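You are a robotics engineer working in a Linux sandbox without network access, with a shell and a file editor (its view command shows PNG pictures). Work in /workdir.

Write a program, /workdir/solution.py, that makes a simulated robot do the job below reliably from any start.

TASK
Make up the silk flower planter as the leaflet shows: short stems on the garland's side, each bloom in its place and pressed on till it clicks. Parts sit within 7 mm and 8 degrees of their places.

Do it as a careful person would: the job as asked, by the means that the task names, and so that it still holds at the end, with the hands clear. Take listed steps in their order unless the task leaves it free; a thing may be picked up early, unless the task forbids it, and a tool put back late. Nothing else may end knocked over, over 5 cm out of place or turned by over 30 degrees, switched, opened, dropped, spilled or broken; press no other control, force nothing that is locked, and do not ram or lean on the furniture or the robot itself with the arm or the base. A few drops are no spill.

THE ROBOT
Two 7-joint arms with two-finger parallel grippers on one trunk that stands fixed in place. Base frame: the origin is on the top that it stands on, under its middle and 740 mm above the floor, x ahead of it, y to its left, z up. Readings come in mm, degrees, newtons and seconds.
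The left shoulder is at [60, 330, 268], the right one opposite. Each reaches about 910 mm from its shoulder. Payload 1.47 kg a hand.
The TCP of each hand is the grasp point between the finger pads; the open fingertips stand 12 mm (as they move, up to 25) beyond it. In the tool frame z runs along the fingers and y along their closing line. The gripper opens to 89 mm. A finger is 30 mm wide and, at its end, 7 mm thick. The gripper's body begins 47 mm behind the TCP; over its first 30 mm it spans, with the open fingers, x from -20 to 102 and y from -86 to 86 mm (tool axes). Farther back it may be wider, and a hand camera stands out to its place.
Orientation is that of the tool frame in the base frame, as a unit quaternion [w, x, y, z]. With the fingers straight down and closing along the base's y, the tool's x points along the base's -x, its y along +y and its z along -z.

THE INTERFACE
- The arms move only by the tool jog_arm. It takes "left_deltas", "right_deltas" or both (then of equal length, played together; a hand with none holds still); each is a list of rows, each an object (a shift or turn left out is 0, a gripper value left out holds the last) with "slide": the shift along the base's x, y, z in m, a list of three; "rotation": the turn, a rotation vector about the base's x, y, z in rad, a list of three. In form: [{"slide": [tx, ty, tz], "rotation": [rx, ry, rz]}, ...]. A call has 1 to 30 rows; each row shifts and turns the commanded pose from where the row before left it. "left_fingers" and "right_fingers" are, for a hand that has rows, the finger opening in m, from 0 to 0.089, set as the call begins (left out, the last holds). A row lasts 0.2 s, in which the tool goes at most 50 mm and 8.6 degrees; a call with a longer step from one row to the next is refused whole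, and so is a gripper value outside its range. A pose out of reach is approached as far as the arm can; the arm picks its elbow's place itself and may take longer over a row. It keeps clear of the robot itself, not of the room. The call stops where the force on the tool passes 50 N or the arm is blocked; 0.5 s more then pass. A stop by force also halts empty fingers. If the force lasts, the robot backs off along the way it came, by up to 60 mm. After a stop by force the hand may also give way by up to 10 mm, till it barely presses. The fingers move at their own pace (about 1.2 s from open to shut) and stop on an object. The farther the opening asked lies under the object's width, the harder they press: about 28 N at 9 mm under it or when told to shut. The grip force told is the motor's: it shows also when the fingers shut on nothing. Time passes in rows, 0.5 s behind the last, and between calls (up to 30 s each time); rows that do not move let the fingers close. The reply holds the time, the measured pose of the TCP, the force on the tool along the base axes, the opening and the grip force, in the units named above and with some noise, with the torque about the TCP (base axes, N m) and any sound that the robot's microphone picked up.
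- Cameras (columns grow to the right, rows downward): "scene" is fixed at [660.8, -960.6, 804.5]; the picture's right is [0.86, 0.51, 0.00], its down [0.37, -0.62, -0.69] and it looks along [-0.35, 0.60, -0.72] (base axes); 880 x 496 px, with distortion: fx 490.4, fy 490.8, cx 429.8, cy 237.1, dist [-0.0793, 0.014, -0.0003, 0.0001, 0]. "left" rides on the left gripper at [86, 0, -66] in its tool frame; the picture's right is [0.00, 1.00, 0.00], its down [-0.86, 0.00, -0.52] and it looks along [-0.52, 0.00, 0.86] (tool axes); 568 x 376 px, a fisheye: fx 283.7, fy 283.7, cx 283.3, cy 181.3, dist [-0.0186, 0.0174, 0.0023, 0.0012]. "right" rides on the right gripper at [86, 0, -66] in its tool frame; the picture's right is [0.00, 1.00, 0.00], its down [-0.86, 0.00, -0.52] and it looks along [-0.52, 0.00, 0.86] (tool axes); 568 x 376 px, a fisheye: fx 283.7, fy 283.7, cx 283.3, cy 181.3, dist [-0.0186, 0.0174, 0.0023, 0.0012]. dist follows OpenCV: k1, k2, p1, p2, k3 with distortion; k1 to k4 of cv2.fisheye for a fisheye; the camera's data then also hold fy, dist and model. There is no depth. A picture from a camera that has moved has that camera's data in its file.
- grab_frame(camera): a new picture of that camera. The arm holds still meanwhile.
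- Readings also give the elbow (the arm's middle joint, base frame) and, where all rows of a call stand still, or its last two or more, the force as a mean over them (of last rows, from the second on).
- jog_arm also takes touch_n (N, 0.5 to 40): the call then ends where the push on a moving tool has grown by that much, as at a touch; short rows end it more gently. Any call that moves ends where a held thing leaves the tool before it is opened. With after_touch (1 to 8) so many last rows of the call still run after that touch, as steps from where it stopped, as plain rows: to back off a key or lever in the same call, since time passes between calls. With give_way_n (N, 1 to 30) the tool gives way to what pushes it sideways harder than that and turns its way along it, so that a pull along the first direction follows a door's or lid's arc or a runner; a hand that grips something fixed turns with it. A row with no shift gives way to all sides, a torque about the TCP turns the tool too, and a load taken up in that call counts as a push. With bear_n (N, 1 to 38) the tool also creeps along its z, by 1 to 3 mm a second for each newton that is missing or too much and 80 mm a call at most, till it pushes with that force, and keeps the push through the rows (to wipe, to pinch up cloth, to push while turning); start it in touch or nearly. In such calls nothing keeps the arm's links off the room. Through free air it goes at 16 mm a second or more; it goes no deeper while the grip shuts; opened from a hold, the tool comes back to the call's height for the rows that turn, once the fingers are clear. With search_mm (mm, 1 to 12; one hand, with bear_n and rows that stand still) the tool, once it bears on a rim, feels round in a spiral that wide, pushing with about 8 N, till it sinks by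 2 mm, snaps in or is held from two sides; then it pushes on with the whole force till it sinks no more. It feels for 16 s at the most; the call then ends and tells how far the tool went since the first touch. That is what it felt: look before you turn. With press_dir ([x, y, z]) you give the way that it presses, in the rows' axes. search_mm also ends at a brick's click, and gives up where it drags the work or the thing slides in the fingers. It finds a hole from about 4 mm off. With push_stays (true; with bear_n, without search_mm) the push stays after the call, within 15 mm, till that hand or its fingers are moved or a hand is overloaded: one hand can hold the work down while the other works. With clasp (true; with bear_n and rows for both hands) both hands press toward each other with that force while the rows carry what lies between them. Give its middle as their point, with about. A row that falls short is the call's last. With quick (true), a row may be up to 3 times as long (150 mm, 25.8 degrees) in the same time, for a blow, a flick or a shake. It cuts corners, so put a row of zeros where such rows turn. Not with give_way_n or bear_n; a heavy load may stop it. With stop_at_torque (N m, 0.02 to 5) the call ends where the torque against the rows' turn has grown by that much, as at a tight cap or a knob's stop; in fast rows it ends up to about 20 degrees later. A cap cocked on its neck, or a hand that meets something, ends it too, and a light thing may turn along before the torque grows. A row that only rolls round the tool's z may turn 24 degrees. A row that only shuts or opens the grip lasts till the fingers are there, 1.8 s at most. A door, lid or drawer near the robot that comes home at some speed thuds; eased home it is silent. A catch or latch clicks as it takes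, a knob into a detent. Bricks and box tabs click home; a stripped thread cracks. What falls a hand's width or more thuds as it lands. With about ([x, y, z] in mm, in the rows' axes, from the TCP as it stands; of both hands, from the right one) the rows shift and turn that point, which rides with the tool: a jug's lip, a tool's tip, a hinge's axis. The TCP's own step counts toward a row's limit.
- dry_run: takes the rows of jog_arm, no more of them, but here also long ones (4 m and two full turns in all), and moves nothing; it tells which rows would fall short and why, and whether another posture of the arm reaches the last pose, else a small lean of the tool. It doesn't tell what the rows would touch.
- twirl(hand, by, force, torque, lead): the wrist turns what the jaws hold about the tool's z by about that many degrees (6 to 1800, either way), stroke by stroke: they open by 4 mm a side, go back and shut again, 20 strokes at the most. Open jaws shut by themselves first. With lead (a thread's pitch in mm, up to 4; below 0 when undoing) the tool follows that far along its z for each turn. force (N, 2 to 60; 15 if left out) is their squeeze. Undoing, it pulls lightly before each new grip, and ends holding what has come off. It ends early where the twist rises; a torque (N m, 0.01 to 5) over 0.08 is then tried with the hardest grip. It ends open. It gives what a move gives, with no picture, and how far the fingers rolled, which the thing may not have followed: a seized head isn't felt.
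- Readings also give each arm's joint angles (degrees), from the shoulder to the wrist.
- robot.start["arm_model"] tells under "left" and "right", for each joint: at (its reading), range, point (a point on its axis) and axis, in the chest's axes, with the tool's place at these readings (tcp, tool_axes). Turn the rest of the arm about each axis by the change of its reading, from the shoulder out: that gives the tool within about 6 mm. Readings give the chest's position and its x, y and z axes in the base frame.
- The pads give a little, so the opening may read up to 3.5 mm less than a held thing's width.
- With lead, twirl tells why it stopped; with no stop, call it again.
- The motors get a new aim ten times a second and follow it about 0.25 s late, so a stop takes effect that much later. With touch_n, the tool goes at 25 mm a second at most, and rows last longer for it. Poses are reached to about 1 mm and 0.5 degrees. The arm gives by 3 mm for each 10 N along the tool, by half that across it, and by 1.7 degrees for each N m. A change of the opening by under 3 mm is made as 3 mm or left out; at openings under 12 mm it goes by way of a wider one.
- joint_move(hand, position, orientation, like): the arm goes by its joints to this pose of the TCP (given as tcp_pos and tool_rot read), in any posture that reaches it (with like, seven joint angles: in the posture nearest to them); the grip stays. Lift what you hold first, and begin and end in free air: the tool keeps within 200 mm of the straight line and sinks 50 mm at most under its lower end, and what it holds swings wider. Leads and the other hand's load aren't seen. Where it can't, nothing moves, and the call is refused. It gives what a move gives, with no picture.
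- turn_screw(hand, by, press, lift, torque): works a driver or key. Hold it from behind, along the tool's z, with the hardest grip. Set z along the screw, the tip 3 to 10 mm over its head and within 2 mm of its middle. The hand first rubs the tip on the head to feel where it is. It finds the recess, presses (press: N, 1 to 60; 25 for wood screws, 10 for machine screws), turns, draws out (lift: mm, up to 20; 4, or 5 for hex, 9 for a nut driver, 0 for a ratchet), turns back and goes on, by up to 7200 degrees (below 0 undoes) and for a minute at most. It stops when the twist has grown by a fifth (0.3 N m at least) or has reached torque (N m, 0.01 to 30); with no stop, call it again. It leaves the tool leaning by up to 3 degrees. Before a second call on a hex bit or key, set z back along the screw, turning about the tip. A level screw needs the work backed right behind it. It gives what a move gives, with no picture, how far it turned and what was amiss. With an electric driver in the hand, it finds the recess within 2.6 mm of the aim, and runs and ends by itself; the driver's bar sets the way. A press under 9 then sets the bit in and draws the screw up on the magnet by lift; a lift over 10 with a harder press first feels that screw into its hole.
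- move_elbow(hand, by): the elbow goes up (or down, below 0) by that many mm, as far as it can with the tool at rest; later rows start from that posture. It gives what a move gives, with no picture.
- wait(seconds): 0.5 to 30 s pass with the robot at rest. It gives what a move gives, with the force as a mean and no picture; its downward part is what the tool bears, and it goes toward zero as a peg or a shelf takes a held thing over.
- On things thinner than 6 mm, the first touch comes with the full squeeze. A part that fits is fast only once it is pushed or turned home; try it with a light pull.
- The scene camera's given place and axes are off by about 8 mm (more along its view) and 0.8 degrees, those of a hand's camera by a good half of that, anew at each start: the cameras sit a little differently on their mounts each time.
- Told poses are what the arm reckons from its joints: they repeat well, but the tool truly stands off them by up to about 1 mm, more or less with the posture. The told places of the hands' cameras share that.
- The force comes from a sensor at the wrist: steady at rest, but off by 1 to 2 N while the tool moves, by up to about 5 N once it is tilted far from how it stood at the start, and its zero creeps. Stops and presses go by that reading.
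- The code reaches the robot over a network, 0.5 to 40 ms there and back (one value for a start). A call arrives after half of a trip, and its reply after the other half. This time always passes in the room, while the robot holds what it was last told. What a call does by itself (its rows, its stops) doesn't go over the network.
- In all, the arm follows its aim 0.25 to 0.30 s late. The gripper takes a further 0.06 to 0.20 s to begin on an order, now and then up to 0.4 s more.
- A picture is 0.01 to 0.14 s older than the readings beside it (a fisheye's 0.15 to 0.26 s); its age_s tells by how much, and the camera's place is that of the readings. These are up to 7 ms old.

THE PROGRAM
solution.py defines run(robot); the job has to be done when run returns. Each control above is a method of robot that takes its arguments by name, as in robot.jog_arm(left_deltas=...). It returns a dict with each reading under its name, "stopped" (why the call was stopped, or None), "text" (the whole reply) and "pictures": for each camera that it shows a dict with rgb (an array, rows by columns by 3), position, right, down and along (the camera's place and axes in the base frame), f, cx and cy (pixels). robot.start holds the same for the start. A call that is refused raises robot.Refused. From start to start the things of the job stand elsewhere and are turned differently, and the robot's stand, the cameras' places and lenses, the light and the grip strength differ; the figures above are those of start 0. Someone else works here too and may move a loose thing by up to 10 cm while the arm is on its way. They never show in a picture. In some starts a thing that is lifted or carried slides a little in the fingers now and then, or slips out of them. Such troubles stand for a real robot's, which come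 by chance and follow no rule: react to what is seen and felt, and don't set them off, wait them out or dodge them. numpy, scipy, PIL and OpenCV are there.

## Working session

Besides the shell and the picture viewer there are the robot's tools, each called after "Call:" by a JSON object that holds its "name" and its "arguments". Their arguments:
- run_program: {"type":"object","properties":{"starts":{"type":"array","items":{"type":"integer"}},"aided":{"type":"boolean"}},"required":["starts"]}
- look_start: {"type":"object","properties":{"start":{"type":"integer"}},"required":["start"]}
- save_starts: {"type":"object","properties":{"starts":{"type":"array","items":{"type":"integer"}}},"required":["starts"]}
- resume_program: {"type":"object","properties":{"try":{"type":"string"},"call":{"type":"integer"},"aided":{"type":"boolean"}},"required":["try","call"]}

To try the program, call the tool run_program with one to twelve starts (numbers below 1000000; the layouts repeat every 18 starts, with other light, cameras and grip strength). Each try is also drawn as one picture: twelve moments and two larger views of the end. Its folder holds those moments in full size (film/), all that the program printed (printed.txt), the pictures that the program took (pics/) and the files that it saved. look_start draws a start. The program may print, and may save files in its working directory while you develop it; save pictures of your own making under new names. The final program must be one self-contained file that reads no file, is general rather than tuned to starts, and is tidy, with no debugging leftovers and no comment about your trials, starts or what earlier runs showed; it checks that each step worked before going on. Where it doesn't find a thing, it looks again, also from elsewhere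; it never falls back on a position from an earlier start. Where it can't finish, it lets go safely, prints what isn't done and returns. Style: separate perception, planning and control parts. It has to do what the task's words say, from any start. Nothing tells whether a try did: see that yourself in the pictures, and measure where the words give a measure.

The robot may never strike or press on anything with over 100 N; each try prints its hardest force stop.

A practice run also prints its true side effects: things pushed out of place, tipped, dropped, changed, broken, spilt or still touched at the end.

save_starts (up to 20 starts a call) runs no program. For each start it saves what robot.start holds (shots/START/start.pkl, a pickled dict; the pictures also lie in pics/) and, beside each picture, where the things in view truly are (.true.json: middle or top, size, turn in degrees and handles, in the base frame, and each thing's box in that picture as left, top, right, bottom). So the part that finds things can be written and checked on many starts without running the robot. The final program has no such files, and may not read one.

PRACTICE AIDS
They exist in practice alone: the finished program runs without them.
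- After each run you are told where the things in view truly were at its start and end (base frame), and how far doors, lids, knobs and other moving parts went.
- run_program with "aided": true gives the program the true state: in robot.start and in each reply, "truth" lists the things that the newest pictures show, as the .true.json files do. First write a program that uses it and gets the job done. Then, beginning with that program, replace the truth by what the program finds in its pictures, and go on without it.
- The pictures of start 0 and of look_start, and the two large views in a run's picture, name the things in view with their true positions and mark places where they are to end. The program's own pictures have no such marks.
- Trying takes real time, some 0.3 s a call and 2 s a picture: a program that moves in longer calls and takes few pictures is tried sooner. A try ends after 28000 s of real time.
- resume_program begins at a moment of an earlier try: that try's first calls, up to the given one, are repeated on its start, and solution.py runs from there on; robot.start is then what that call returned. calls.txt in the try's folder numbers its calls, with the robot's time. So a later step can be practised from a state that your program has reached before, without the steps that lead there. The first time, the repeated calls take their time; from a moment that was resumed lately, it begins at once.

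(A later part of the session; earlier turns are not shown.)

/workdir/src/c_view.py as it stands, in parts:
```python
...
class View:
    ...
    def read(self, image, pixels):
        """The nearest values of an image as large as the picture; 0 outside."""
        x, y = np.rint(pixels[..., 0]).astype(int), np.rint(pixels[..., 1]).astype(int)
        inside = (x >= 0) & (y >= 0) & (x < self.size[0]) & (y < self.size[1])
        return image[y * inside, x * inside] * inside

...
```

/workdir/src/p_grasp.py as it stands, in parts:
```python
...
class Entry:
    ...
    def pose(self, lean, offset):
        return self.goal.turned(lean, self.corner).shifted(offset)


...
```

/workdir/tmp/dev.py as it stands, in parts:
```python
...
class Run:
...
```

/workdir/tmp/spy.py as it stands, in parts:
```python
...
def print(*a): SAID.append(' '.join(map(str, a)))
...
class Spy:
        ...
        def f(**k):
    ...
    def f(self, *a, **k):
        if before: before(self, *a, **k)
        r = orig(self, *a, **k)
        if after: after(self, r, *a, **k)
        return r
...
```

Call:
{"name": "run_program", "arguments": {"starts": [0,1,3,9], "aided": true}}

```text
start 0: the program ran to its end; ended at 657 s after 434 calls; force stops 0; side effects: none; picture: runs/018_start0/film.png
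truly, at the start (base frame, mm): garland planter middle [323.0, -425.0, 26.0], turned -132.0 degrees; stem holder middle [441.0, -217.0, 31.0], turned 149.0 degrees; short stem middle [164.0, -197.0, 12.0], turned -41.0 degrees; long stem middle [217.0, 60.0, 11.0], turned -24.0 degrees; short stem middle [182.0, -128.0, 66.0], turned -45.0 degrees; long stem middle [61.0, -202.0, 11.0], turned -40.0 degrees; short stem middle [269.0, -274.0, 12.0], turned -155.0 degrees; long stem middle [311.0, -34.0, 11.0], turned -87.0 degrees; silk bloom middle [551.0, -592.0, 20.0], turned -121.0 degrees; silk bloom middle [494.0, -547.0, 20.0], turned 102.0 degrees; silk bloom middle [702.0, -412.0, 20.0], turned -176.0 degrees; silk bloom middle [631.0, -378.0, 20.0], turned -142.0 degrees; silk bloom middle [531.0, -377.0, 30.0], turned -38.0 degrees; silk bloom middle [663.0, -575.0, 20.0], turned -35.0 degrees; planter leaflet middle [550.0, -11.0, 133.0], turned -45.0 degrees; stem block middle [202.0, -103.0, 18.0], turned -45.0 degrees
truly, at the end (base frame, mm): garland planter middle [323.0, -425.0, 26.0], turned -132.0 degrees; stem holder middle [322.0, -425.0, 39.0], turned 48.0 degrees; short stem middle [380.0, -341.0, 87.0], turned -98.0 degrees; long stem middle [315.0, -449.0, 115.0], turned 149.0 degrees; short stem middle [329.0, -400.0, 87.0], turned -12.0 degrees; long stem middle [259.0, -510.0, 115.0], turned 146.0 degrees; short stem middle [103.0, -158.0, 12.0], turned 140.0 degrees; long stem middle [372.0, -388.0, 115.0], turned 167.0 degrees; silk bloom middle [551.0, -592.0, 20.0], turned -121.0 degrees; silk bloom middle [494.0, -547.0, 20.0], turned 102.0 degrees; silk bloom middle [702.0, -412.0, 20.0], turned -176.0 degrees; silk bloom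 middle [631.0, -378.0, 20.0], turned -142.0 degrees; silk bloom middle [531.0, -377.0, 30.0], turned -38.0 degrees; silk bloom middle [663.0, -575.0, 20.0], turned -35.0 degrees; planter leaflet middle [550.0, -11.0, 133.0], turned -45.0 degrees
Trouble: the right arm finds no free way. | Trouble: the right arm finds no free way. | Trouble: the right arm finds no free way. | Trouble: the left arm finds no free way. | The hand stays where it is: the left arm finds no free way. | Not done: short, red, white, red, yellow, purple, yellow

start 1: the program ran to its end; ended at 956 s after 628 calls; force stops 0; side effects: none; picture: runs/018_start1/film.png
truly, at the start (base frame, mm): garland planter middle [322.0, -246.0, 26.0], turned -46.0 degrees; stem holder middle [411.0, -211.0, 31.0], turned -45.0 degrees; short stem middle [396.0, -51.0, 12.0], turned 151.0 degrees; long stem middle [311.0, -36.0, 11.0], turned 70.0 degrees; short stem middle [147.0, -93.0, 66.0], turned -45.0 degrees; long stem middle [138.0, -214.0, 11.0], turned -75.0 degrees; short stem middle [231.0, 16.0, 12.0], turned 129.0 degrees; long stem middle [296.0, 173.0, 14.0], turned -173.0 degrees; silk bloom middle [332.0, -389.0, 20.0], turned -20.0 degrees; silk bloom middle [621.0, -345.0, 20.0], turned -51.0 degrees; silk bloom middle [627.0, -542.0, 20.0], turned 14.0 degrees; silk bloom middle [497.0, -399.0, 30.0], turned -70.0 degrees; silk bloom middle [290.0, -327.0, 20.0], turned -129.0 degrees; silk bloom middle [441.0, -503.0, 20.0], turned -175.0 degrees; planter leaflet middle [549.0, 12.0, 133.0], turned -47.0 degrees; bloom board middle [545.0, -449.0, 12.0], turned -44.0 degrees
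truly, at the end (base frame, mm): garland planter middle [323.0, -246.0, 26.0], turned -46.0 degrees; stem holder middle [324.0, -246.0, 39.0], turned -46.0 degrees; short stem middle [298.0, -238.0, 87.0], turned 79.0 degrees; long stem middle [404.0, -310.0, 115.0], turned 180.0 degrees; short stem middle [243.0, -183.0, 87.0], turned -19.0 degrees; long stem middle [350.0, -254.0, 115.0], turned -91.0 degrees; short stem middle [357.0, -298.0, 87.0], turned 80.0 degrees; long stem middle [291.0, -185.0, 115.0], turned 100.0 degrees; silk bloom middle [332.0, -389.0, 20.0], turned -20.0 degrees; silk bloom middle [621.0, -345.0, 20.0], turned -51.0 degrees; silk bloom middle [627.0, -542.0, 20.0], turned 14.0 degrees; silk bloom middle [514.0, -217.0, 20.0], turned -100.0 degrees; silk bloom middle [290.0, -327.0, 20.0], turned -129.0 degrees; silk bloom middle [408.0, -310.0, 215.0], turned -122.0 degrees
Trouble: the fingers came to a stop 8 mm short of the holder. | Trouble: the right arm finds no free way. | Trouble: the long stem can't be brought to its place as it is held. | Trouble: the white bloom is not seen in the hand. | Not done: red, white, yellow, purple, yellow

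start 3: the program ran to its end; ended at 1189 s after 752 calls; force stops 0; side effects: none; picture: runs/018_start3/film.png
truly, at the start (base frame, mm): garland planter middle [352.0, 277.0, 26.0], turned -136.0 degrees; stem holder middle [417.0, 191.0, 31.0], turned -135.0 degrees; short stem middle [723.0, 430.0, 12.0], turned -51.0 degrees; long stem middle [734.0, 297.0, 8.0], turned -93.0 degrees; short stem middle [577.0, 343.0, 12.0], turned -163.0 degrees; long stem middle [381.0, 486.0, 11.0], turned -19.0 degrees; short stem middle [447.0, 540.0, 12.0], turned 22.0 degrees; long stem middle [259.0, 384.0, 11.0], turned 8.0 degrees; silk bloom middle [169.0, 182.0, 20.0], turned -69.0 degrees; silk bloom middle [272.0, -26.0, 20.0], turned 175.0 degrees; silk bloom middle [301.0, 65.0, 20.0], turned -59.0 degrees; silk bloom middle [42.0, 109.0, 20.0], turned -81.0 degrees; silk bloom middle [462.0, 115.0, 20.0], turned 135.0 degrees; silk bloom middle [183.0, -90.0, 20.0], turned 159.0 degrees; stem block middle [534.0, 435.0, 18.0], turned -135.0 degrees; planter leaflet middle [598.0, 35.0, 133.0], turned -137.0 degrees
truly, at the end (base frame, mm): garland planter middle [353.0, 278.0, 26.0], turned -136.0 degrees; stem holder middle [353.0, 276.0, 39.0], turned -136.0 degrees; short stem middle [360.0, 300.0, 87.0], turned -40.0 degrees; long stem middle [288.0, 196.0, 115.0], turned 89.0 degrees; short stem middle [296.0, 240.0, 87.0], turned -89.0 degrees; long stem middle [345.0, 252.0, 115.0], turned 144.0 degrees; short stem middle [416.0, 356.0, 87.0], turned -101.0 degrees; long stem middle [404.0, 308.0, 115.0], turned 166.0 degrees; silk bloom middle [417.0, 361.0, 160.0], turned 58.0 degrees; silk bloom middle [288.0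, 191.0, 215.0], turned -134.0 degrees; silk bloom middle [357.0, 303.0, 160.0], turned 138.0 degrees; silk bloom middle [349.0, 249.0, 215.0], turned -73.0 degrees; silk bloom middle [462.0, 115.0, 20.0], turned 135.0 degrees; silk bloom middle [407.0, 304.0, 215.0], turned -141.0 degrees
Trouble: the white bloom is not seen in the hand. | Trouble: no way is found to bring the yellow bloom to its place. | Trouble: no way is found to bring the yellow bloom to its place. | Trouble: no way is found to bring the yellow bloom to its place. | The hand stays where it is: the left arm finds no free way. | Not done: yellow

start 9: the program ran to its end; ended at 464 s after 302 calls; force stops 0; side effects: none; picture: runs/018_start9/film.png
truly, at the start (base frame, mm): garland planter middle [278.0, -348.0, 26.0], turned 68.0 degrees; stem holder middle [475.0, -244.0, 31.0], turned -43.0 degrees; short stem middle [115.0, -69.0, 66.0], turned -43.0 degrees; long stem middle [133.0, 89.0, 11.0], turned 4.0 degrees; short stem middle [141.0, -208.0, 12.0], turned -65.0 degrees; long stem middle [298.0, 39.0, 8.0], turned -117.0 degrees; short stem middle [205.0, -154.0, 66.0], turned -43.0 degrees; long stem middle [342.0, 20.0, 11.0], turned -144.0 degrees; silk bloom middle [636.0, -368.0, 20.0], turned 147.0 degrees; silk bloom middle [393.0, -444.0, 20.0], turned -118.0 degrees; silk bloom middle [513.0, -463.0, 30.0], turned -88.0 degrees; silk bloom middle [509.0, -594.0, 20.0], turned 7.0 degrees; silk bloom middle [697.0, -493.0, 20.0], turned -160.0 degrees; silk bloom middle [670.0, -584.0, 20.0], turned -106.0 degrees; planter leaflet middle [622.0, -35.0, 133.0], turned -49.0 degrees; stem block middle [179.0, -86.0, 18.0], turned -43.0 degrees
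truly, at the end (base frame, mm): garland planter middle [276.0, -347.0, 26.0], turned 67.0 degrees; stem holder middle [277.0, -346.0, 39.0], turned 67.0 degrees; short stem middle [115.0, -69.0, 66.0], turned -43.0 degrees; long stem middle [298.0, -245.0, 115.0], turned -147.0 degrees; short stem middle [141.0, -208.0, 12.0], turned -65.0 degrees; long stem middle [292.0, 36.0, 8.0], turned -112.0 degrees; short stem middle [205.0, -154.0, 66.0], turned -43.0 degrees; long stem middle [268.0, -324.0, 115.0], turned -126.0 degrees; silk bloom middle [636.0, -368.0, 20.0], turned 147.0 degrees; silk bloom middle [393.0, -444.0, 20.0], turned -118.0 degrees; silk bloom middle [513.0, -463.0, 30.0], turned -88.0 degrees; silk bloom middle [509.0, -594.0, 20.0], turned 7.0 degrees; silk bloom middle [697.0, -493.0, 20.0], turned -160.0 degrees; silk bloom middle [670.0, -584.0, 20.0], turned -106.0 degrees
Trouble: the left arm finds no free way. | Trouble: the left arm finds no free way. | Trouble: the long stem did not come along. | Trouble: the right arm was stopped on its way: stopped (right hand): the held thing left the tool; the commanded pose is now the measured one. | Not done: long, short, short, short, red, white, red, yellow, purple, yellow
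```

```bash
cd /workdir; cat > tmp/tr.sh <<'EOF'
#!/bin/bash
# troubles with context
for d in runs/$1_start*; do echo "== $d"; grep -B${2:-2} "TROUBLE\|Traceback\|Error" $d/log.txt | grep -v "^--\|stock" | cut -c1-${3:-210}; done
EOF
chmod +x tmp/tr.sh; tmp/tr.sh 018 2
cat > tmp/q.py <<'EOF'
exec(open('/workdir/tmp/dev.py').read())
F=[]
for k in (0,1,3,9):
    R=Run(f'018_start{k}'); F+=[np.r_[f[2],f[3]] for f in R.D['feels'] if not f[1]]
    for m in R.D['moves']:
        if not m['ok']:
            a=R.rig.arms[m['hand']]; q=np.array(m['q'][m['hand']]); g=np.array(m['like']); 
            print(k,m['n'],m['hand'],m['load'] and m['load'][0],q.round(),g.round(),a.pose(q).p.round(),a.pose(g).p.round())
F=np.array(F); print(len(F),F.mean(0),F.std(0),np.abs(F).max(0), np.median(np.abs(F),0))
EOF
python3 tmp/q.py
```

```text
== runs/018_start0
[256  396s c 42] REFUSED joint_move it found no way there; nothing moved [  1. -18.   2. 125. -49.  45. -18.] [   7.8  -16.9    0.5  144.9 -101.6  -17.3   10.6]
[256  396s c 42] REFUSED joint_move it found no way there; nothing moved [ 20. -12.  12. 134. -38.  27.  23.] [   7.8  -16.9    0.5  144.9 -101.6  -17.3   10.6]
[256  396s c 42] TROUBLE the right arm finds no free way ['run', 'advance', 'plant_stem', 'inspect', 'travel']
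[256  396s c 42] REFUSED joint_move it found no way there; nothing moved [ 16.   7.   0. 132. -56.  29.  96.] [   7.8  -16.9    0.5  144.9 -101.6  -17.3   10.6]
[256  396s c 42] TROUBLE the right arm finds no free way ['recover', 'set_down', 'bring', 'travel']
[258  399s c 42] REFUSED joint_move it found no way there; nothing moved [   1.   -5.   10.  114. -100.  -12.   83.] [ -28.5  -17.3   34.4   95.7 -146.9  -52.9   72.1]
[259  402s c 43] REFUSED joint_move it found no way there; nothing moved [ 17.  -3.  -3. 117. -79.   0.  96.] [   2.8  -13.4    8.7  101.5 -104.6  -27.4   98.2]
[259  402s c 43] TROUBLE the right arm finds no free way ['recover', 'set_down', 'bring', 'travel']
[406  634s c 66] REFUSED joint_move it found no way there; nothing moved [74. 40. -4. 43.  1. 89. -0.] [ 68.2  47.2   3.1  46.8  14.8  74.8 149.1]
[407  638s c 66] REFUSED joint_move it found no way there; nothing moved [  79.   47.    5.   46.  -21.   76. -146.] [75.2 50.8  1.6 53.5  9.  88.8 -5.7]
[407  638s c 66] TROUBLE the left arm finds no free way ['run', 'advance', 'plant_stem', 'inspect', 'travel']
[414  650s c 66]    jog 8 [ 118.  -170.2   31.4] F [0.1 0.3 0.1] w 7.9 27.5 stopped in row 8 (left hand): the force on the tool changed by as much 
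[417  657s c 66] REFUSED joint_move it found no way there; nothing moved [ 26. -50.   0.  96.   0.  54.  93.] [ 26.4 -14.1  31.  112.9 -29.7  46.4  93.2]
[417  657s c 66] TROUBLE the left arm finds no free way ['run', 'run', 'finish', 'park', 'travel']
== runs/018_start1
[ 67   98s c 14] restudy holder moved [ 0.6  0.  -0.3] err [-0.   0.4 -0.3] yaw -0.09 tilt 0.1/0
[ 72  105s c 14]    jog 9 [ 411.4 -210.    78.7] F [-0.4  0.   2.6] w 76.3 0.9 stopped in row 7 (right hand): the force on the tool changed by as muc 
[ 72  105s c 14] TROUBLE the fingers came to a stop 8 mm short of the holder ['advance', 'pick', 'grip']
[224  354s c 44] REFUSED joint_move it found no way there; nothing moved [ -3. -32.  11. 129. -87. -20.  62.] [ -12.   -33.6   18.4  118.6 -137.2  -59.5   83.3]
[225  356s c 44] REFUSED joint_move it found no way there; nothing moved [  4. -28.   6. 132. -41.  15.  45.] [ -7.3 -27.4  14.6 114.1 -95.  -30.7  70.2]
[225  356s c 44] TROUBLE the right arm finds no free way ['run', 'advance', 'plant_stem', 'inspect', 'travel']
[299  482s c 62] load dfoot [ 1.7  0.1 -3.7] dang 2.9 | err mid [-2.6 -2.6 -1.6] foot [-11.4  97.1   2.4] tip [   6.2 -102.2   -5.6] lean 61.9/59
[299  482s c 62] holder err [-0.5  0.   0.1] yaw 0.44 tilt 0.0/0
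[299  482s c 62] TROUBLE the long stem can't be brought to its place as it is held ['run', 'run', 'advance', 'plant_stem', 'bring']
[609  930s c 98] load dfoot [ 0.  -0.  -0.2] dang 0.2 | err mid [0.4 1.6 0.3] foot [ 3.5 -2.7  0.3] tip [-2.7  5.8  0.2] lean 8.5/8
[609  930s c 98] stem 3 err mid [ 0.   4.2 -0.4] foot [ 0.   3.9 -0.4] tip [-0.   4.5 -0.4] lean 0.2/0
[613  936s c 98] TROUBLE the white bloom is not seen in the hand ['advance', 'press_bloom', 'bring', 'check_load']
== runs/018_start3
[446  696s c 60] load dfoot [-0.3 -0.  -0.5] dang 0.1 | err mid [0.2 0.7 0.5] foot [ 1.  -4.2  0.5] tip [-0.7  5.6  0.4] lean 8.8/8
[446  696s c 60] stem 3 err mid [ 3.1 -3.2 -0.7] foot [ 3.3 -3.3 -0.7] tip [ 2.9 -3.1 -0.7] lean 0.2/0
[450  702s c 60] TROUBLE the white bloom is not seen in the hand ['advance', 'press_bloom', 'bring', 'check_load']
[671 1000s c 85]    jog 1 [346.4 316.9 174. ] F [ 0.6 -0.3 15.6] w 43.6 19.5  ['heard: snap']
[672 1001s c 85]    jog 1 [346.  316.2 174.5] F [ 1.  -1.2  2.4] w 43.6 19.6  
[674 1006s c136] TROUBLE no way is found to bring the yellow bloom to its place ['run', 'run', 'advance', 'next_move']
[713 1085s c200] TROUBLE no way is found to bring the yellow bloom to its place ['run', 'run', 'advance', 'next_move']
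[750 1158s c260] TROUBLE no way is found to bring the yellow bloom to its place ['run', 'run', 'advance', 'next_move']
[751 1189s c260] REFUSED joint_move it found no way there; nothing moved [ 51. -49.   0. 101.   0.  42.  34.] [ 62.8 -21.2   1.1  97.1  -3.8  55.6  34.1]
[751 1189s c260] TROUBLE the left arm finds no free way ['run', 'run', 'finish', 'park', 'travel']
== runs/018_start9
[ 77  114s c 15] picked left holder [ 475.1 -244.4   31. ] -> [ 278.  -348.2   39. ] mount True cost 25+2+21 open 76 w 56.0
[ 80  119s c 15] REFUSED joint_move it found no way there; nothing moved [70. 36.  1. 73. 10. 59.  6.] [ 73.7  52.    1.8  44.1  -5.   73.1 -87.9]
[ 80  119s c 15] TROUBLE the left arm finds no free way ['run', 'advance', 'seat_holder', 'inspect', 'travel']
[ 87  130s c 16] load d [-2.2 -0.1  2.4] 2.8 | err [-0.4 -1.2  0.9] yaw 0.05 tilt 2.9/3
[ 88  133s c 16]    jog 8 [289.4 218.6  72.7] F [-0.3 -0.4 -0.7] w 56.0 27.4 stopped in row 8 (left hand): the force on the tool changed by as much 
[ 93  141s c 17] TROUBLE the left arm finds no free way ['run', 'survey', 'use', 'park', 'travel']
[292  453s c 42]    jog 1 [303.   43.1  30.1] F [0.4 0.1 0.4] w 6.0 27.3  
[294  458s c 42]    jog 4 [302.7  43.2 129.9] F [ 0.2 -0.3  0. ] w 0.0 7.5  ['heard: thud']
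[294  458s c 42] TROUBLE the long stem did not come along ['run', 'run', 'advance', 'pick']
[297  460s c 42] dev 43 [ 54.   4.   0.  89.  -4.  92. 144.] [67.4, 11.3, 7.5, 125.5, -47.0, 64.9, 132.7]
[297  460s c 42]    joint_move stopped (right hand): the held thing left the tool; the commanded pose is now the measured one []
[297  460s c 42] TROUBLE the right arm was stopped on its way: stopped (right hand): the held thing left the tool; the commanded pose is now the measured one ['survey', 'rise', 'travel', '<genexpr>', '_swing']
0 211 right long [  23.  -41.  -16.  158. -125.  -47.   61.] [ -1. -39. -10. 157. -78. -10.  45.] [ 249. -103.  298.] [ 483. -290.  360.]
0 212 right long [ -7. -36.  -5. 142. -83. -16.  59.] [-28. -35.  -2. 148. -34.  24.  36.] [ 511. -290.  481.] [ 440. -566.  353.]
0 212 right long [ -7. -36.  -5. 142. -83. -16.  59.] [-23. -35.  -3. 137. -47.  22.  44.] [ 511. -290.  481.] [ 478. -553.  469.]
0 255 right short [  16.  -14.   -3.  152. -152.  -66.   37.] [ 21. -18.   5. 158. -77. -16.  11.] [ 151. -185.  191.] [361. -35. 197.]
0 256 right short [   8.  -17.    0.  145. -102.  -17.   11.] [  1. -20.   2. 139. -48.  32. -20.] [ 467. -126.  259.] [ 543. -351.  297.]
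0 256 right short [   8.  -17.    0.  145. -102.  -17.   11.] [  1. -18.   2. 125. -49.  45. -18.] [ 467. -126.  259.] [ 568. -393.  400.]
0 256 right short [   8.  -17.    0.  145. -102.  -17.   11.] [ 20. -12.  12. 134. -38.  27.  23.] [ 467. -126.  259.] [513. -79. 281.]
0 256 right short [   8.  -17.    0.  145. -102.  -17.   11.] [ 16.   7.   0. 132. -56.  29.  96.] [ 467. -126.  259.] [ 563. -231.  131.]
0 256 right short [   8.  -17.    0.  145. -102.  -17.   11.] [ 19.  -5.  -7. 139. -77.   5.  52.] [ 467. -126.  259.] [ 556. -170.  216.]
0 256 right short [   8.  -17.    0.  145. -102.  -17.   11.] [  6.  -8.   4. 127. -97. -11.  58.] [ 467. -126.  259.] [ 570. -113.  348.]
0 258 right short [ -28.  -17.   34.   96. -147.  -53.   72.] [   1.   -5.   10.  114. -100.  -12.   83.] [ 467. -125.  480.] [606. -95. 428.]
0 259 right short [   3.  -13.    9.  102. -105.  -27.   98.] [ 17.  -3.  -3. 117. -79.   0.  96.] [523. -47. 607.] [ 638. -114.  408.]
0 406 left short [ 68.  47.   3.  47.  15.  75. 149.] [74. 47.  4. 47. -3. 75.  1.] [ 250. -368.  265.] [ 241. -366.  254.]
0 406 left short [ 68.  47.   3.  47.  15.  75. 149.] [ 68.  39.   6.  49.   2.  82. -16.] [ 250. -368.  265.] [ 257. -325.  326.]
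0 406 left short [ 68.  47.   3.  47.  15.  75. 149.] [74. 40. -4. 43.  1. 89. -0.] [ 250. -368.  265.] [ 266. -307.  344.]
0 407 left short [75. 51.  2. 54.  9. 89. -6.] [  79.   47.    5.   46.  -21.   76. -146.] [ 170. -292.  149.] [ 235. -372.  264.]
0 417 left None [ 26. -14.  31. 113. -30.  46.  93.] [ 26. -50.   0.  96.   0.  54.  93.] [393. -99. 435.] [296. 214. 818.]
1 222 right long [  13.  -30.   -3.  163. -104.  -23.   31.] [ 23. -38.  -2. 160. -57.   7.   5.] [ 343. -110.  209.] [ 440. -142.  306.]
1 222 right long [  13.  -30.   -3.  163. -104.  -23.   31.] [  7. -31.   3. 146. -72.  -3.  42.] [ 343. -110.  209.] [ 509. -167.  388.]
1 224 right long [ -12.  -34.   18.  119. -137.  -60.   83.] [ -3. -32.  11. 129. -87. -20.  62.] [ 344. -110.  430.] [484. -99. 538.]
1 225 right long [ -7. -27.  15. 114. -95. -31.  70.] [  4. -28.   6. 132. -41.  15.  45.] [463. -56. 612.] [ 563. -237.  486.]
1 225 right long [ -7. -27.  15. 114. -95. -31.  70.] [ 36. -10.  10. 123. -70.  -0.  78.] [463. -56. 612.] [409. 144. 432.]
3 751 left None [ 63. -21.   1.  97.  -4.  56.  34.] [ 51. -49.   0. 101.   0.  42.  34.] [ 284. -107.  612.] [239. 108. 832.]
9 80 left holder [ 74.  52.   2.  44.  -5.  73. -88.] [70. 36.  1. 73. 10. 59.  6.] [ 269. -373.  220.] [ 250. -335.  218.]
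9 153 left holder [ 61.  50.   4.  46.  14.  88. 108.] [ 62.  38.  12.  67.  -9.  72. -42.] [ 295. -296.  212.] [ 299. -289.  213.]
9 153 left holder [ 61.  50.   4.  46.  14.  88. 108.] [ 63.  40.  11.  55.  -5.  83. -24.] [ 295. -296.  212.] [ 290. -292.  268.]
290 [-0.02 -0.    0.03 -0.   -0.    0.  ] [0.41 0.39 0.53 0.17 0.19 0.19] [1.78 1.13 2.42 0.62 0.61 0.79] [0.28 0.28 0.3  0.09 0.11 0.11]
```

```bash
cd /workdir && wc -l src/*.py tmp/spy.py && cat build.sh && ls runs | tail -30
```

```text
   121 src/a_head.py
   266 src/b_kit.py
   179 src/c_view.py
   265 src/d_fit.py
   161 src/e_find.py
   183 src/f_scene.py
    71 src/k_kin.py
    47 src/l_body.py
    93 src/m_world.py
   127 src/n_route.py
    89 src/o_look.py
   343 src/p_grasp.py
   133 src/r_rig.py
   455 src/s_job.py
   116 tmp/spy.py
  2649 total
#!/bin/bash
cd /workdir; cat "$@" > solution.py; python3 -m py_compile solution.py
002_start1
003_start6
004_start6
005_start6
006_start0
007_start6
008_start6
009_start6
010_start6
011_start6
012_start0
014_start0
014_start7
015_start12
015_start13
015_start14
015_start5
015_start7
015_start9
016_start0
016_start1
016_start5
018_start0
018_start1
018_start3
018_start9
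```

```bash
cd /workdir && cat src/a_head.py src/b_kit.py src/k_kin.py src/l_body.py
```

```text
"""Make up the silk flower planter with a two-armed robot.

Units are mm, degrees and newtons; places are in the base frame unless said otherwise.
The file has four parts: geometry, perception, planning and control.
"""
import copy
import itertools
from collections import Counter
from dataclasses import dataclass, field, replace

import cv2
import numpy as np
from scipy import ndimage, optimize
from scipy.spatial.distance import cdist
from scipy.spatial.transform import Rotation

UP = np.array([0.0, 0.0, 1.0])
HANDS = ("left", "right")
RANDOM = np.random.default_rng(0)


class Trouble(Exception):
    """A step did not work out; the text says what was seen or felt."""


# ======================================================================================
# Geometry
# ======================================================================================

def unit(v):
    v = np.asarray(v, float)
    return v / np.maximum(np.linalg.norm(v, axis=-1, keepdims=True), 1e-12)


def norm(v):
    return np.linalg.norm(v, axis=-1)


def grid(*axes):
    return np.stack(np.meshgrid(*axes, indexing="ij"), -1).astype(float)


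def heading(degrees):
    """The level unit vector at this angle from the base's x."""
    a = np.radians(degrees)
    return np.stack([np.cos(a), np.sin(a), np.zeros_like(a)], -1)


def bearing(v):
    return np.degrees(np.arctan2(v[1], v[0]))


def level(v):
    return np.asarray(v, float) * [1.0, 1.0, 0.0]


def turn(axis, degrees):
    return Rotation.from_rotvec(unit(axis) * np.radians(degrees)).as_matrix()


def angle_between(a, b):
    return np.degrees(np.arccos(np.clip(np.sum(unit(a) * unit(b), -1), -1, 1)))


def turn_between(a, b):
    """The smallest turn that takes direction a to direction b."""
    return turn(np.cross(a, b), angle_between(a, b))


def axes_from(z, x):
    """Right-handed axes (as columns) with this z, and x as near to the given one as can be."""
    z = unit(z)
    x = unit(np.asarray(x, float) - z * np.dot(x, z))
    return np.column_stack([x, np.cross(z, x), z])


class Pose:
    """A rigid placement: origin p and axes R (as columns)."""

    def __init__(self, p=(0, 0, 0), R=np.eye(3)):
        self.p, self.R = np.array(p, float), np.array(R, float)

    def __mul__(self, other):
        return Pose(self.p + self.R @ other.p, self.R @ other.R)

    def inverse(self):
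        return Pose(-self.R.T @ self.p, self.R.T)

    def out(self, points):
        """From this frame to its parent."""
        return np.asarray(points, float) @ self.R.T + self.p

    def into(self, points):
        """From the parent to this frame."""
        return (np.asarray(points, float) - self.p) @ self.R

    def shifted(self, shift):
        return Pose(self.p + shift, self.R)

    def turned(self, R, about):
        return Pose(about + R @ (self.p - about), R @ self.R)

    def gap(self, other):
        """Distance and angle to another pose."""
        angle = Rotation.from_matrix(other.R @ self.R.T).magnitude()
        return norm(other.p - self.p), np.degrees(angle)

    def toward(self, other, share):
        spin = Rotation.from_matrix(other.R @ self.R.T).as_rotvec()
        return Pose(self.p + share * (other.p - self.p),
                    Rotation.from_rotvec(share * spin).as_matrix() @ self.R)

    def nudged(self, six):
        """Shifted (mm) and turned (degrees) by six small numbers in its own axes."""
        return self * Pose(six[:3], Rotation.from_rotvec(np.radians(six[3:])).as_matrix())


def upright(p, yaw):
    return Pose(p, turn(UP, yaw))


# The kit. Boxes are length, width and height; their frame stands under their middle, x along them.
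SIZES = {"planter": (270.0, 76.0, 52.0), "holder": (250.0, 56.0, 62.0), "block": (170.0, 104.0, 36.0),
         "board": (190.0, 125.0, 10.0)}
PLANTER_WALL = 8.0
PLANTER_FLOOR = 8.0
HOLES = np.array([(x, -16.0 * (-1) ** i, SIZES["holder"][2]) for i, x in enumerate(np.linspace(-105, 105, 6))])
HOLE_DEPTH = 45.0
LEAFLET = np.array([420.0, 297.0])
LEAFLET_LEAN = 27.0
STEM_LENGTH = {"long": 179.0, "short": 124.0}
STEM_FOOT = 48.0
PIN = 9.0
BLOOMS = ("red", "white", "yellow", "purple")
BLOOM_HEIGHT = 40.0
BLOOM_WIDTH = 44.0
BLOOM_WAIST = 27.0
SOCKET = [(0, 5.5), (9, 5.5)]
PETALS = [(9.5, 7), (12, 13), (18, 19), (25, 21.5), (33, 21), (39, 14)]

# What the leaflet shows, step by step: the part for each hole. The holder's -y is the garland's side.
STEPS = [{None: "holder"}, {1: "long", 3: "long", 5: "long"}, {0: "short", 2: "short", 4: "short"},
         {1: "red", 3: "white", 5: "red"}, {0: "yellow", 2: "purple", 4: "yellow"}]

# Colour classes, one bit each. A pixel with none shows nothing that can be told.
TABLE, WHITE, WOOD, OLIVE, GREEN, RED, YELLOW, PURPLE = (1 << bit for bit in range(8))
PALE, BACKGROUND = WHITE | WOOD, TABLE | WHITE | WOOD
COLOURS = {"planter": PALE, "holder": OLIVE | GREEN, "block": PALE, "board": PALE, "leaflet": 255 ^ TABLE,
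           "long": GREEN, "short": GREEN, "red": RED, "white": WHITE, "yellow": YELLOW, "purple": PURPLE}


class Box:
    def __init__(self, pose, low, high):
        low, high = np.array(low, float), np.array(high, float)
        self.pose, self.half = pose * Pose((low + high) / 2), (high - low) / 2
        reach = np.abs(self.pose.R) @ self.half
        self.bounds = self.pose.p - reach, self.pose.p + reach

    @classmethod
    def standing(cls, pose, size):
        return cls(pose, (-size[0] / 2, -size[1] / 2, 0), (size[0] / 2, size[1] / 2, size[2]))

    def corners(self):
        return self.pose.out(self.half * list(itertools.product((-1, 1), repeat=3)))

    def distance(self, points):
        over = np.abs(self.pose.into(points)) - self.half
        return norm(np.maximum(over, 0)) + np.minimum(over.max(-1), 0)

    def crossed(self, eye, points):
        """Where the lines of sight to the points enter the box, as shares of their lengths; infinite if never."""
        start = self.pose.into(eye)
        run = self.pose.into(points) - start + 1e-9
        a, b = (-self.half - start) / run, (self.half - start) / run
        enter, leave = np.minimum(a, b).max(-1), np.maximum(a, b).min(-1)
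        return np.where((enter < leave) & (leave > 0), enter, np.inf)


class Turned:
    """A solid of revolution, given by its radius along its axis."""

    def __init__(self, foot, axis, outline):
        self.foot, self.axis, self.outline = np.array(foot, float), unit(axis), np.array(outline, float)
        ends = self.foot + np.outer(self.outline[[0, -1], 0], self.axis)
        radius = self.outline[:, 1].max()
        self.bounds = ends.min(0) - radius, ends.max(0) + radius

    def corners(self):
        ring = heading(np.arange(0, 360, 15.0)) @ axes_from(self.axis, (0.36, 0.48, 0.8)).T
        return np.vstack([self.foot + along * self.axis + radius * ring for along, radius in self.outline])

    def distance(self, points):
        along = (points - self.foot) @ self.axis
        flat = np.stack([along, norm(points - self.foot - along[:, None] * self.axis)], -1)
        rim = np.vstack([self.outline[0] * [1, 0], self.outline, self.outline[-1] * [1, 0]])
        start, run = rim[:-1], np.diff(rim, axis=0)
        offset = flat[:, None] - start
        share = np.clip((offset * run).sum(-1) / np.maximum((run * run).sum(-1), 1e-9), 0, 1)
        gap = norm(offset - share[..., None] * run).min(1)
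        inside = flat[:, 1] < np.interp(along, *self.outline.T, left=-1, right=-1)
        return np.where(inside, -gap, gap)


class Balls:
    def __init__(self, spheres):
        self.centres, self.radii = spheres[:, :3], spheres[:, 3]
        self.bounds = (self.centres - self.radii[:, None]).min(0), (self.centres + self.radii[:, None]).max(0)

    def distance(self, points):
        return (cdist(points, self.centres) - self.radii).min(1)


FAR = 45.0


def clearance(solids, centres, radii):
    """The gap between each sphere and the nearest solid, FAR at the most."""
    points, reach = centres.reshape(-1, 3), np.broadcast_to(radii, centres.shape[:-1]).ravel()
    gaps = np.full(len(points), FAR)
    low, high = (points - (reach + FAR)[:, None]).T.copy(), (points + (reach + FAR)[:, None]).T.copy()
    for solid in solids:
        near = np.flatnonzero((low[2] < solid.bounds[1][2]) & (high[2] > solid.bounds[0][2]))
        for k in (0, 1):
            near = near[(low[k, near] < solid.bounds[1][k]) & (high[k, near] > solid.bounds[0][k])]
        if len(near):
            gaps[near] = np.minimum(gaps[near], solid.distance(points[near]) - reach[near])
    return gaps.reshape(centres.shape[:-1])


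def beads(*corners, spacing=0.7):
    """Spheres (x, y, z, radius) strung along a line of such spheres."""
    corners = np.array(corners, float)
    strung = [corners[:1]]
    for a, b in zip(corners, corners[1:]):
        count = int(np.ceil(norm(b[:3] - a[:3]) / (spacing * (a[3] + b[3]) / 2)))
        strung.append(np.linspace(a, b, count + 1)[1:])
    return np.vstack(strung)


def placed_spheres(spheres, pose):
    return np.column_stack([pose.out(spheres[:, :3]), spheres[:, 3]])


@dataclass(eq=False)
class Crate:
    """The planter, the holder, a wooden rack, or the leaflet (its frame is under its front edge, y to its back)."""
    kind: str
    pose: Pose

    @property
    def middle(self):
        return self.box.pose.p

    @property
    def seated(self):
        return self.kind == "holder" and abs(self.pose.p[2] - PLANTER_FLOOR) < 4

    @property
    def box(self):
        if self.kind == "leaflet":
            return Box.standing(self.pose * Pose(R=turn((1, 0, 0), -LEAFLET_LEAN)), (LEAFLET[0], 2, LEAFLET[1]))
        return Box.standing(self.pose, SIZES[self.kind])

    def walls(self):
        """What can't be seen through."""
        if self.kind != "planter":
            return [self.box]
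        x, y, z = np.array(SIZES["planter"]) * [0.5, 0.5, 1]
        return [Box(self.pose, low, high) for low, high in (
            ((-x, -y, 0), (x, PLANTER_WALL - y, z)), ((-x, y - PLANTER_WALL, 0), (x, y, z)),
            ((-x, -y, 0), (PLANTER_WALL - x, y, z)), ((x - PLANTER_WALL, -y, 0), (x, y, z)),
            ((-x, -y, 0), (x, y, PLANTER_FLOOR)))]

    def solids(self):
        """What can't be moved through: that takes in the board's pegs and the leaflet's stand."""
        if self.kind == "board":
            return [self.box] + [Turned(self.pose.out((x, y, 0)), UP, [(0, 6), (17, 6), (17.1, 2), (25, 2)])
                                 for x in (-62, 0, 62) for y in (-32, 32)]
        if self.kind == "leaflet":
            return [Box(self.box.pose, -self.box.half - 4, self.box.half + [4, 150, 4])]
        return self.walls()

    def pieces(self):
        """Convex pieces to look for, each with its colours and how exactly it is known."""
        if self.seated:
            x, y, z = np.array(SIZES["holder"]) * [0.5, 0.5, 1]
            return [(Box(self.pose, (-x, -y, SIZES["planter"][2] - PLANTER_FLOOR), (x, y, z)), OLIVE, 0.8)]
        return [(self.box, COLOURS[self.kind], 0.4)]

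    def probes(self):
        """Points that show its colour from all sides."""
        return self.box.pose.out(0.85 * self.box.half * grid((-1, -0.5, 0, 0.5, 1), (-1, 0, 1), (0, 1)).reshape(-1, 3))

    def spheres(self):
        length, width, height = SIZES[self.kind]
        end, side = length / 2 - 12, width / 2 - 12
        rows = [beads((-end, y, z, 16), (end, y, z, 16), spacing=1.4) for y in (-side, side) for z in (13, height - 13)]
        return placed_spheres(np.vstack(rows), self.pose)

    def placed(self, pose):
        return Crate(self.kind, pose * self.pose)

    def frames(self):
        """Its frame, and the others in which it looks the same."""
        return [self.pose * upright((0, 0, 0), yaw) for yaw in (0, 180)]

    def motion_to(self, other):
        return min(other.frames(), key=lambda frame: frame.gap(self.pose)[1]) * self.pose.inverse()


@dataclass(eq=False)
class Part:
    """A stem or a bloom: where its lower end is and which way it points from there."""
    kind: str
    foot: np.ndarray
    axis: np.ndarray

    @property
    def is_stem(self):
        return self.kind in STEM_LENGTH

    @property
    def length(self):
        return STEM_LENGTH.get(self.kind, BLOOM_HEIGHT)

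    @property
    def tip(self):
        return self.at(self.length)

    @property
    def middle(self):
        return self.at(self.length / 2 if self.is_stem else BLOOM_WAIST)

    @property
    def lean(self):
        return angle_between(self.axis, UP)

    def at(self, along):
        return self.foot + np.multiply.outer(along, self.axis)

    def _turned(self, outline):
        return Turned(self.foot, self.axis, outline)

    def leaves(self):
        return self._turned([(self.length - 70, 3), (self.length - 42, 22), (self.length - 39, 22)])

    def solids(self):
        if not self.is_stem:
            return [self._turned(SOCKET + PETALS)]
        end = self.length
        return [self._turned([(0, 4), (STEM_FOOT, 4), (STEM_FOOT + 1, 3), (end - 15, 3), (end - 12, 5), (end - PIN, 5),
                              (end - PIN + 0.1, 2), (end, 2)]), self.leaves()]

    def pieces(self):
        """Convex pieces to look for, each with its colours and how exactly it is known."""
        if not self.is_stem:
            return [(self._turned(PETALS), COLOURS[self.kind], 1.2), (self._turned(SOCKET), GREEN | OLIVE, 0.4)]
        end = self.length
        outlines = [[(0, 1.5), (2, 3), (5, 3.8), (STEM_FOOT, 3.8)], [(STEM_FOOT, 3), (end - 68, 3)],
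                    [(end - 45, 3), (end - 14, 3)], [(end - 14, 3), (end - 11, 5), (end - PIN, 5)],
                    [(end - PIN, 2), (end - 2, 2), (end, 0.8)]]
        return [(self._turned(outline), GREEN, 0.25) for outline in outlines]

    def probes(self):
        """Points that show its colour from all sides."""
        if self.is_stem:
            return self.at(np.linspace(8, self.length - 12, 14))
        return self.middle + 7 * grid(*[(-1, 1)] * 3).reshape(-1, 3)

    def spheres(self):
        if self.is_stem:
            return np.vstack([beads((*self.at(4.0), 4), (*self.at(self.length - 4), 4), spacing=2),
                              [(*self.at(self.length - 48), 20)]])
        return np.array([(*self.at(5.5), 5.5), (*self.at(BLOOM_WAIST), 22)])

    def placed(self, pose):
        return Part(self.kind, pose.out(self.foot), pose.R @ self.axis)

    def frames(self):
        """Frames at its foot, with z along it, all round. The first has a level x."""
        first = Pose(self.foot, axes_from(self.axis, np.cross(UP, self.axis) + [0, 1e-6, 0]))
        return [first * upright((0, 0, 0), roll) for roll in np.arange(0, 360, 7.5)]

    def motion_to(self, other):
        return Pose(other.foot, turn_between(self.axis, other.axis)) * Pose(-self.foot)


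# ======================================================================================
# Planning
# ======================================================================================

class Kinematics:
    """One arm's joints. All methods work on many postures at once (rows of seven degrees)."""

    def __init__(self, model, chest):
        self.low, self.high = np.array(model["range"], float).T
        frame = Pose(chest)
        self.points, self.axes = [], []
        for point, axis, at in zip(model["point"], model["axis"], model["at"]):
            self.points.append(frame.out(point))
            self.axes.append(frame.R @ unit(axis))
            frame = frame * Pose().turned(turn(axis, -at), np.array(point))
        self.points, self.axes = np.array(self.points), np.array(self.axes)
        tool_axes = Rotation.from_matrix(np.array(model["tool_axes"]).T).as_matrix()
        self.tool = frame * Pose(model["tcp"], tool_axes)
        self.shoulder = self.points[0]
        self._cross = np.array([np.cross(np.eye(3), a) for a in self.axes])

    def links(self, q):
        """Turn and shift of the foot and the seven links from the posture with all joints at 0."""
        q = np.radians(np.atleast_2d(q))
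        R = np.empty((len(q), 8, 3, 3))
        t = np.zeros((len(q), 8, 3))
        R[:, 0] = np.eye(3)
        sin, versine = np.sin(q)[..., None, None], 1 - np.cos(q)[..., None, None]
        joint = np.eye(3) + sin * self._cross + versine * (self._cross @ self._cross)
        for i in range(7):
            R[:, i + 1] = R[:, i] @ joint[:, i]
            t[:, i + 1] = t[:, i] + (R[:, i] - R[:, i + 1]) @ self.points[i]
        return R, t

    def tool_poses(self, R, t):
        return t[:, 7] + R[:, 7] @ self.tool.p, R[:, 7] @ self.tool.R

    def pose(self, q):
        p, R = self.tool_poses(*self.links(q))
        return Pose(p[0], R[0])

    def room(self, q):
        """Degrees to the nearest end of a joint's range."""
        return np.minimum(q - self.low, self.high - q).min(-1)

    def solve(self, p, R, seeds, steps=30, centring=0.0):
        """Postures near the seeds that put the tool at places p with axes R, and which of them do."""
        q = np.array(seeds, float)
        lever = 250.0
        middle, half = (self.low + self.high) / 2, (self.high - self.low) / 2
        for step in range(steps + 1):
            link_R, link_t = self.links(q)
            tool_p, tool_R = self.tool_poses(link_R, link_t)
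            spin = Rotation.from_matrix(R @ tool_R.transpose(0, 2, 1)).as_rotvec()
            error = np.concatenate([(p - tool_p) / lever, spin], 1)
            size = norm(error)
            if step == steps or (not centring and size.max() < 2e-4):
                break
            axes = np.einsum("nkij,kj->nki", link_R[:, :7], self.axes)
            points = np.einsum("nkij,kj->nki", link_R[:, :7], self.points) + link_t[:, :7]
            Jt = np.concatenate([np.cross(axes, tool_p[:, None] - points) / lever, axes], 2)
            J = Jt.transpose(0, 2, 1)
            pull = -centring * ((q - middle) / half) ** 3 * (step < steps - 6)
            damping = (1e-5 + 0.05 * np.minimum(size, 1) ** 2)[:, None, None] * np.eye(6)
            wanted = error[..., None] - J @ pull[..., None]
            move = (Jt @ np.linalg.solve(J @ Jt + damping, wanted))[..., 0] + pull
            move *= np.minimum(1, 0.6 / np.maximum(np.abs(move).max(1, keepdims=True), 1e-9))
            q = np.clip(q + np.degrees(move), self.low, self.high)
        return q, size < 2e-3


def mirrored(spheres, signs):
    return np.vstack([spheres, spheres * [*signs, 1]])


# The right arm's foot and first six links, from the shoulder, with all joints at 0. The left is its mirror image.
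LINK_SPHERES = [
    beads((0, 0, -250, 52), (0, 0, -130, 50)),
    beads((0, 0, -90, 50), (0, 0, 0, 52)),
    beads((0, 82, 0, 54), (0, 78, 85, 48), (0, 0, 110, 50), (0, 0, 170, 47)),
    beads((0, 0, 205, 47), (52, 0, 293, 52)),
    beads((52, -82, 293, 52), (-20, -75, 355, 46), (-25, 0, 385, 46), (-25, 0, 440, 44)),
    beads((-25, 0, 470, 43), (-25, -50, 530, 38), (-25, -58, 635, 42)),
    beads((-25, 12, 635, 44), (-101, 0, 630, 44), (-101, 0, 700, 41)),
]
BACK_OF_HAND = np.vstack([
    beads((0, 0, -175, 40), (0, 0, -150, 39)),
    mirrored(beads((0, 16, -125, 37), (2, 22, -95, 31), (4, 28, -70, 26)), (1, -1, 1)),
    beads((4, -40, -59, 13), (4, 40, -59, 13), spacing=1.6),
    mirrored(beads((-10, -40, -56, 11), (-10, 40, -56, 11), spacing=1.3) - [4, 0, 0, 0], (-1, 1, 1)) + [4, 0, 0, 0],
    mirrored(beads((-45, 7, -110, 17), (-45, 7, -92, 17), spacing=1.2), (1, -1, 1)),
    beads((42, 0, -118, 9), (76, 0, -94, 9), spacing=1.6),
    [(91, 0, -81, 20), (0, -44, -166, 12), (0, 44, -166, 12)],
])
FINGER_HALF_WIDTH = 15.5


def fingertip(opening):
    """How far the fingertips stand beyond the TCP."""
    return np.sqrt(55.0 ** 2 - (opening / 2 - 9) ** 2) - 30


def hand_spheres(opening):
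    """The gripper at this opening as spheres in the tool frame."""
    y, tip = opening / 2, fingertip(opening)
    pad = [(x, y + 3.3, tip - z, 3.5) for x in np.linspace(-12.3, 12.3, 5) for z in np.linspace(3.3, 36, 6)]
    crank = np.interp(opening, (0, 44, 89), (44, 62, 78)), np.interp(opening, (0, 8, 44, 89), (-43, -45, -51, -70))
    finger = np.vstack([
        pad,
        [(x, y + thick, tip - 0.3, 0.3) for x in (0.3 - FINGER_HALF_WIDTH, FINGER_HALF_WIDTH - 0.3) for thick in (0.3, 6.2)],
        beads((0, y + 6, tip - 15, 8), (0, y + 6, tip - 36, 8), spacing=1.3),
        mirrored(beads((7, y + 11, tip - 45, 8), (7, 20, -75, 8), spacing=2.0)[:3], (-1, 1, 1)),
        beads((0, y + 19, tip - 53, 8), (0, *crank, 8), (0, 46, crank[1] - 14, 8), spacing=9),
        [(0, (y + 19 + crank[0]) / 2, (tip - 53 + crank[1]) / 2, 8)],
    ])
    return np.vstack([BACK_OF_HAND, mirrored(finger, (1, -1, 1))])
```

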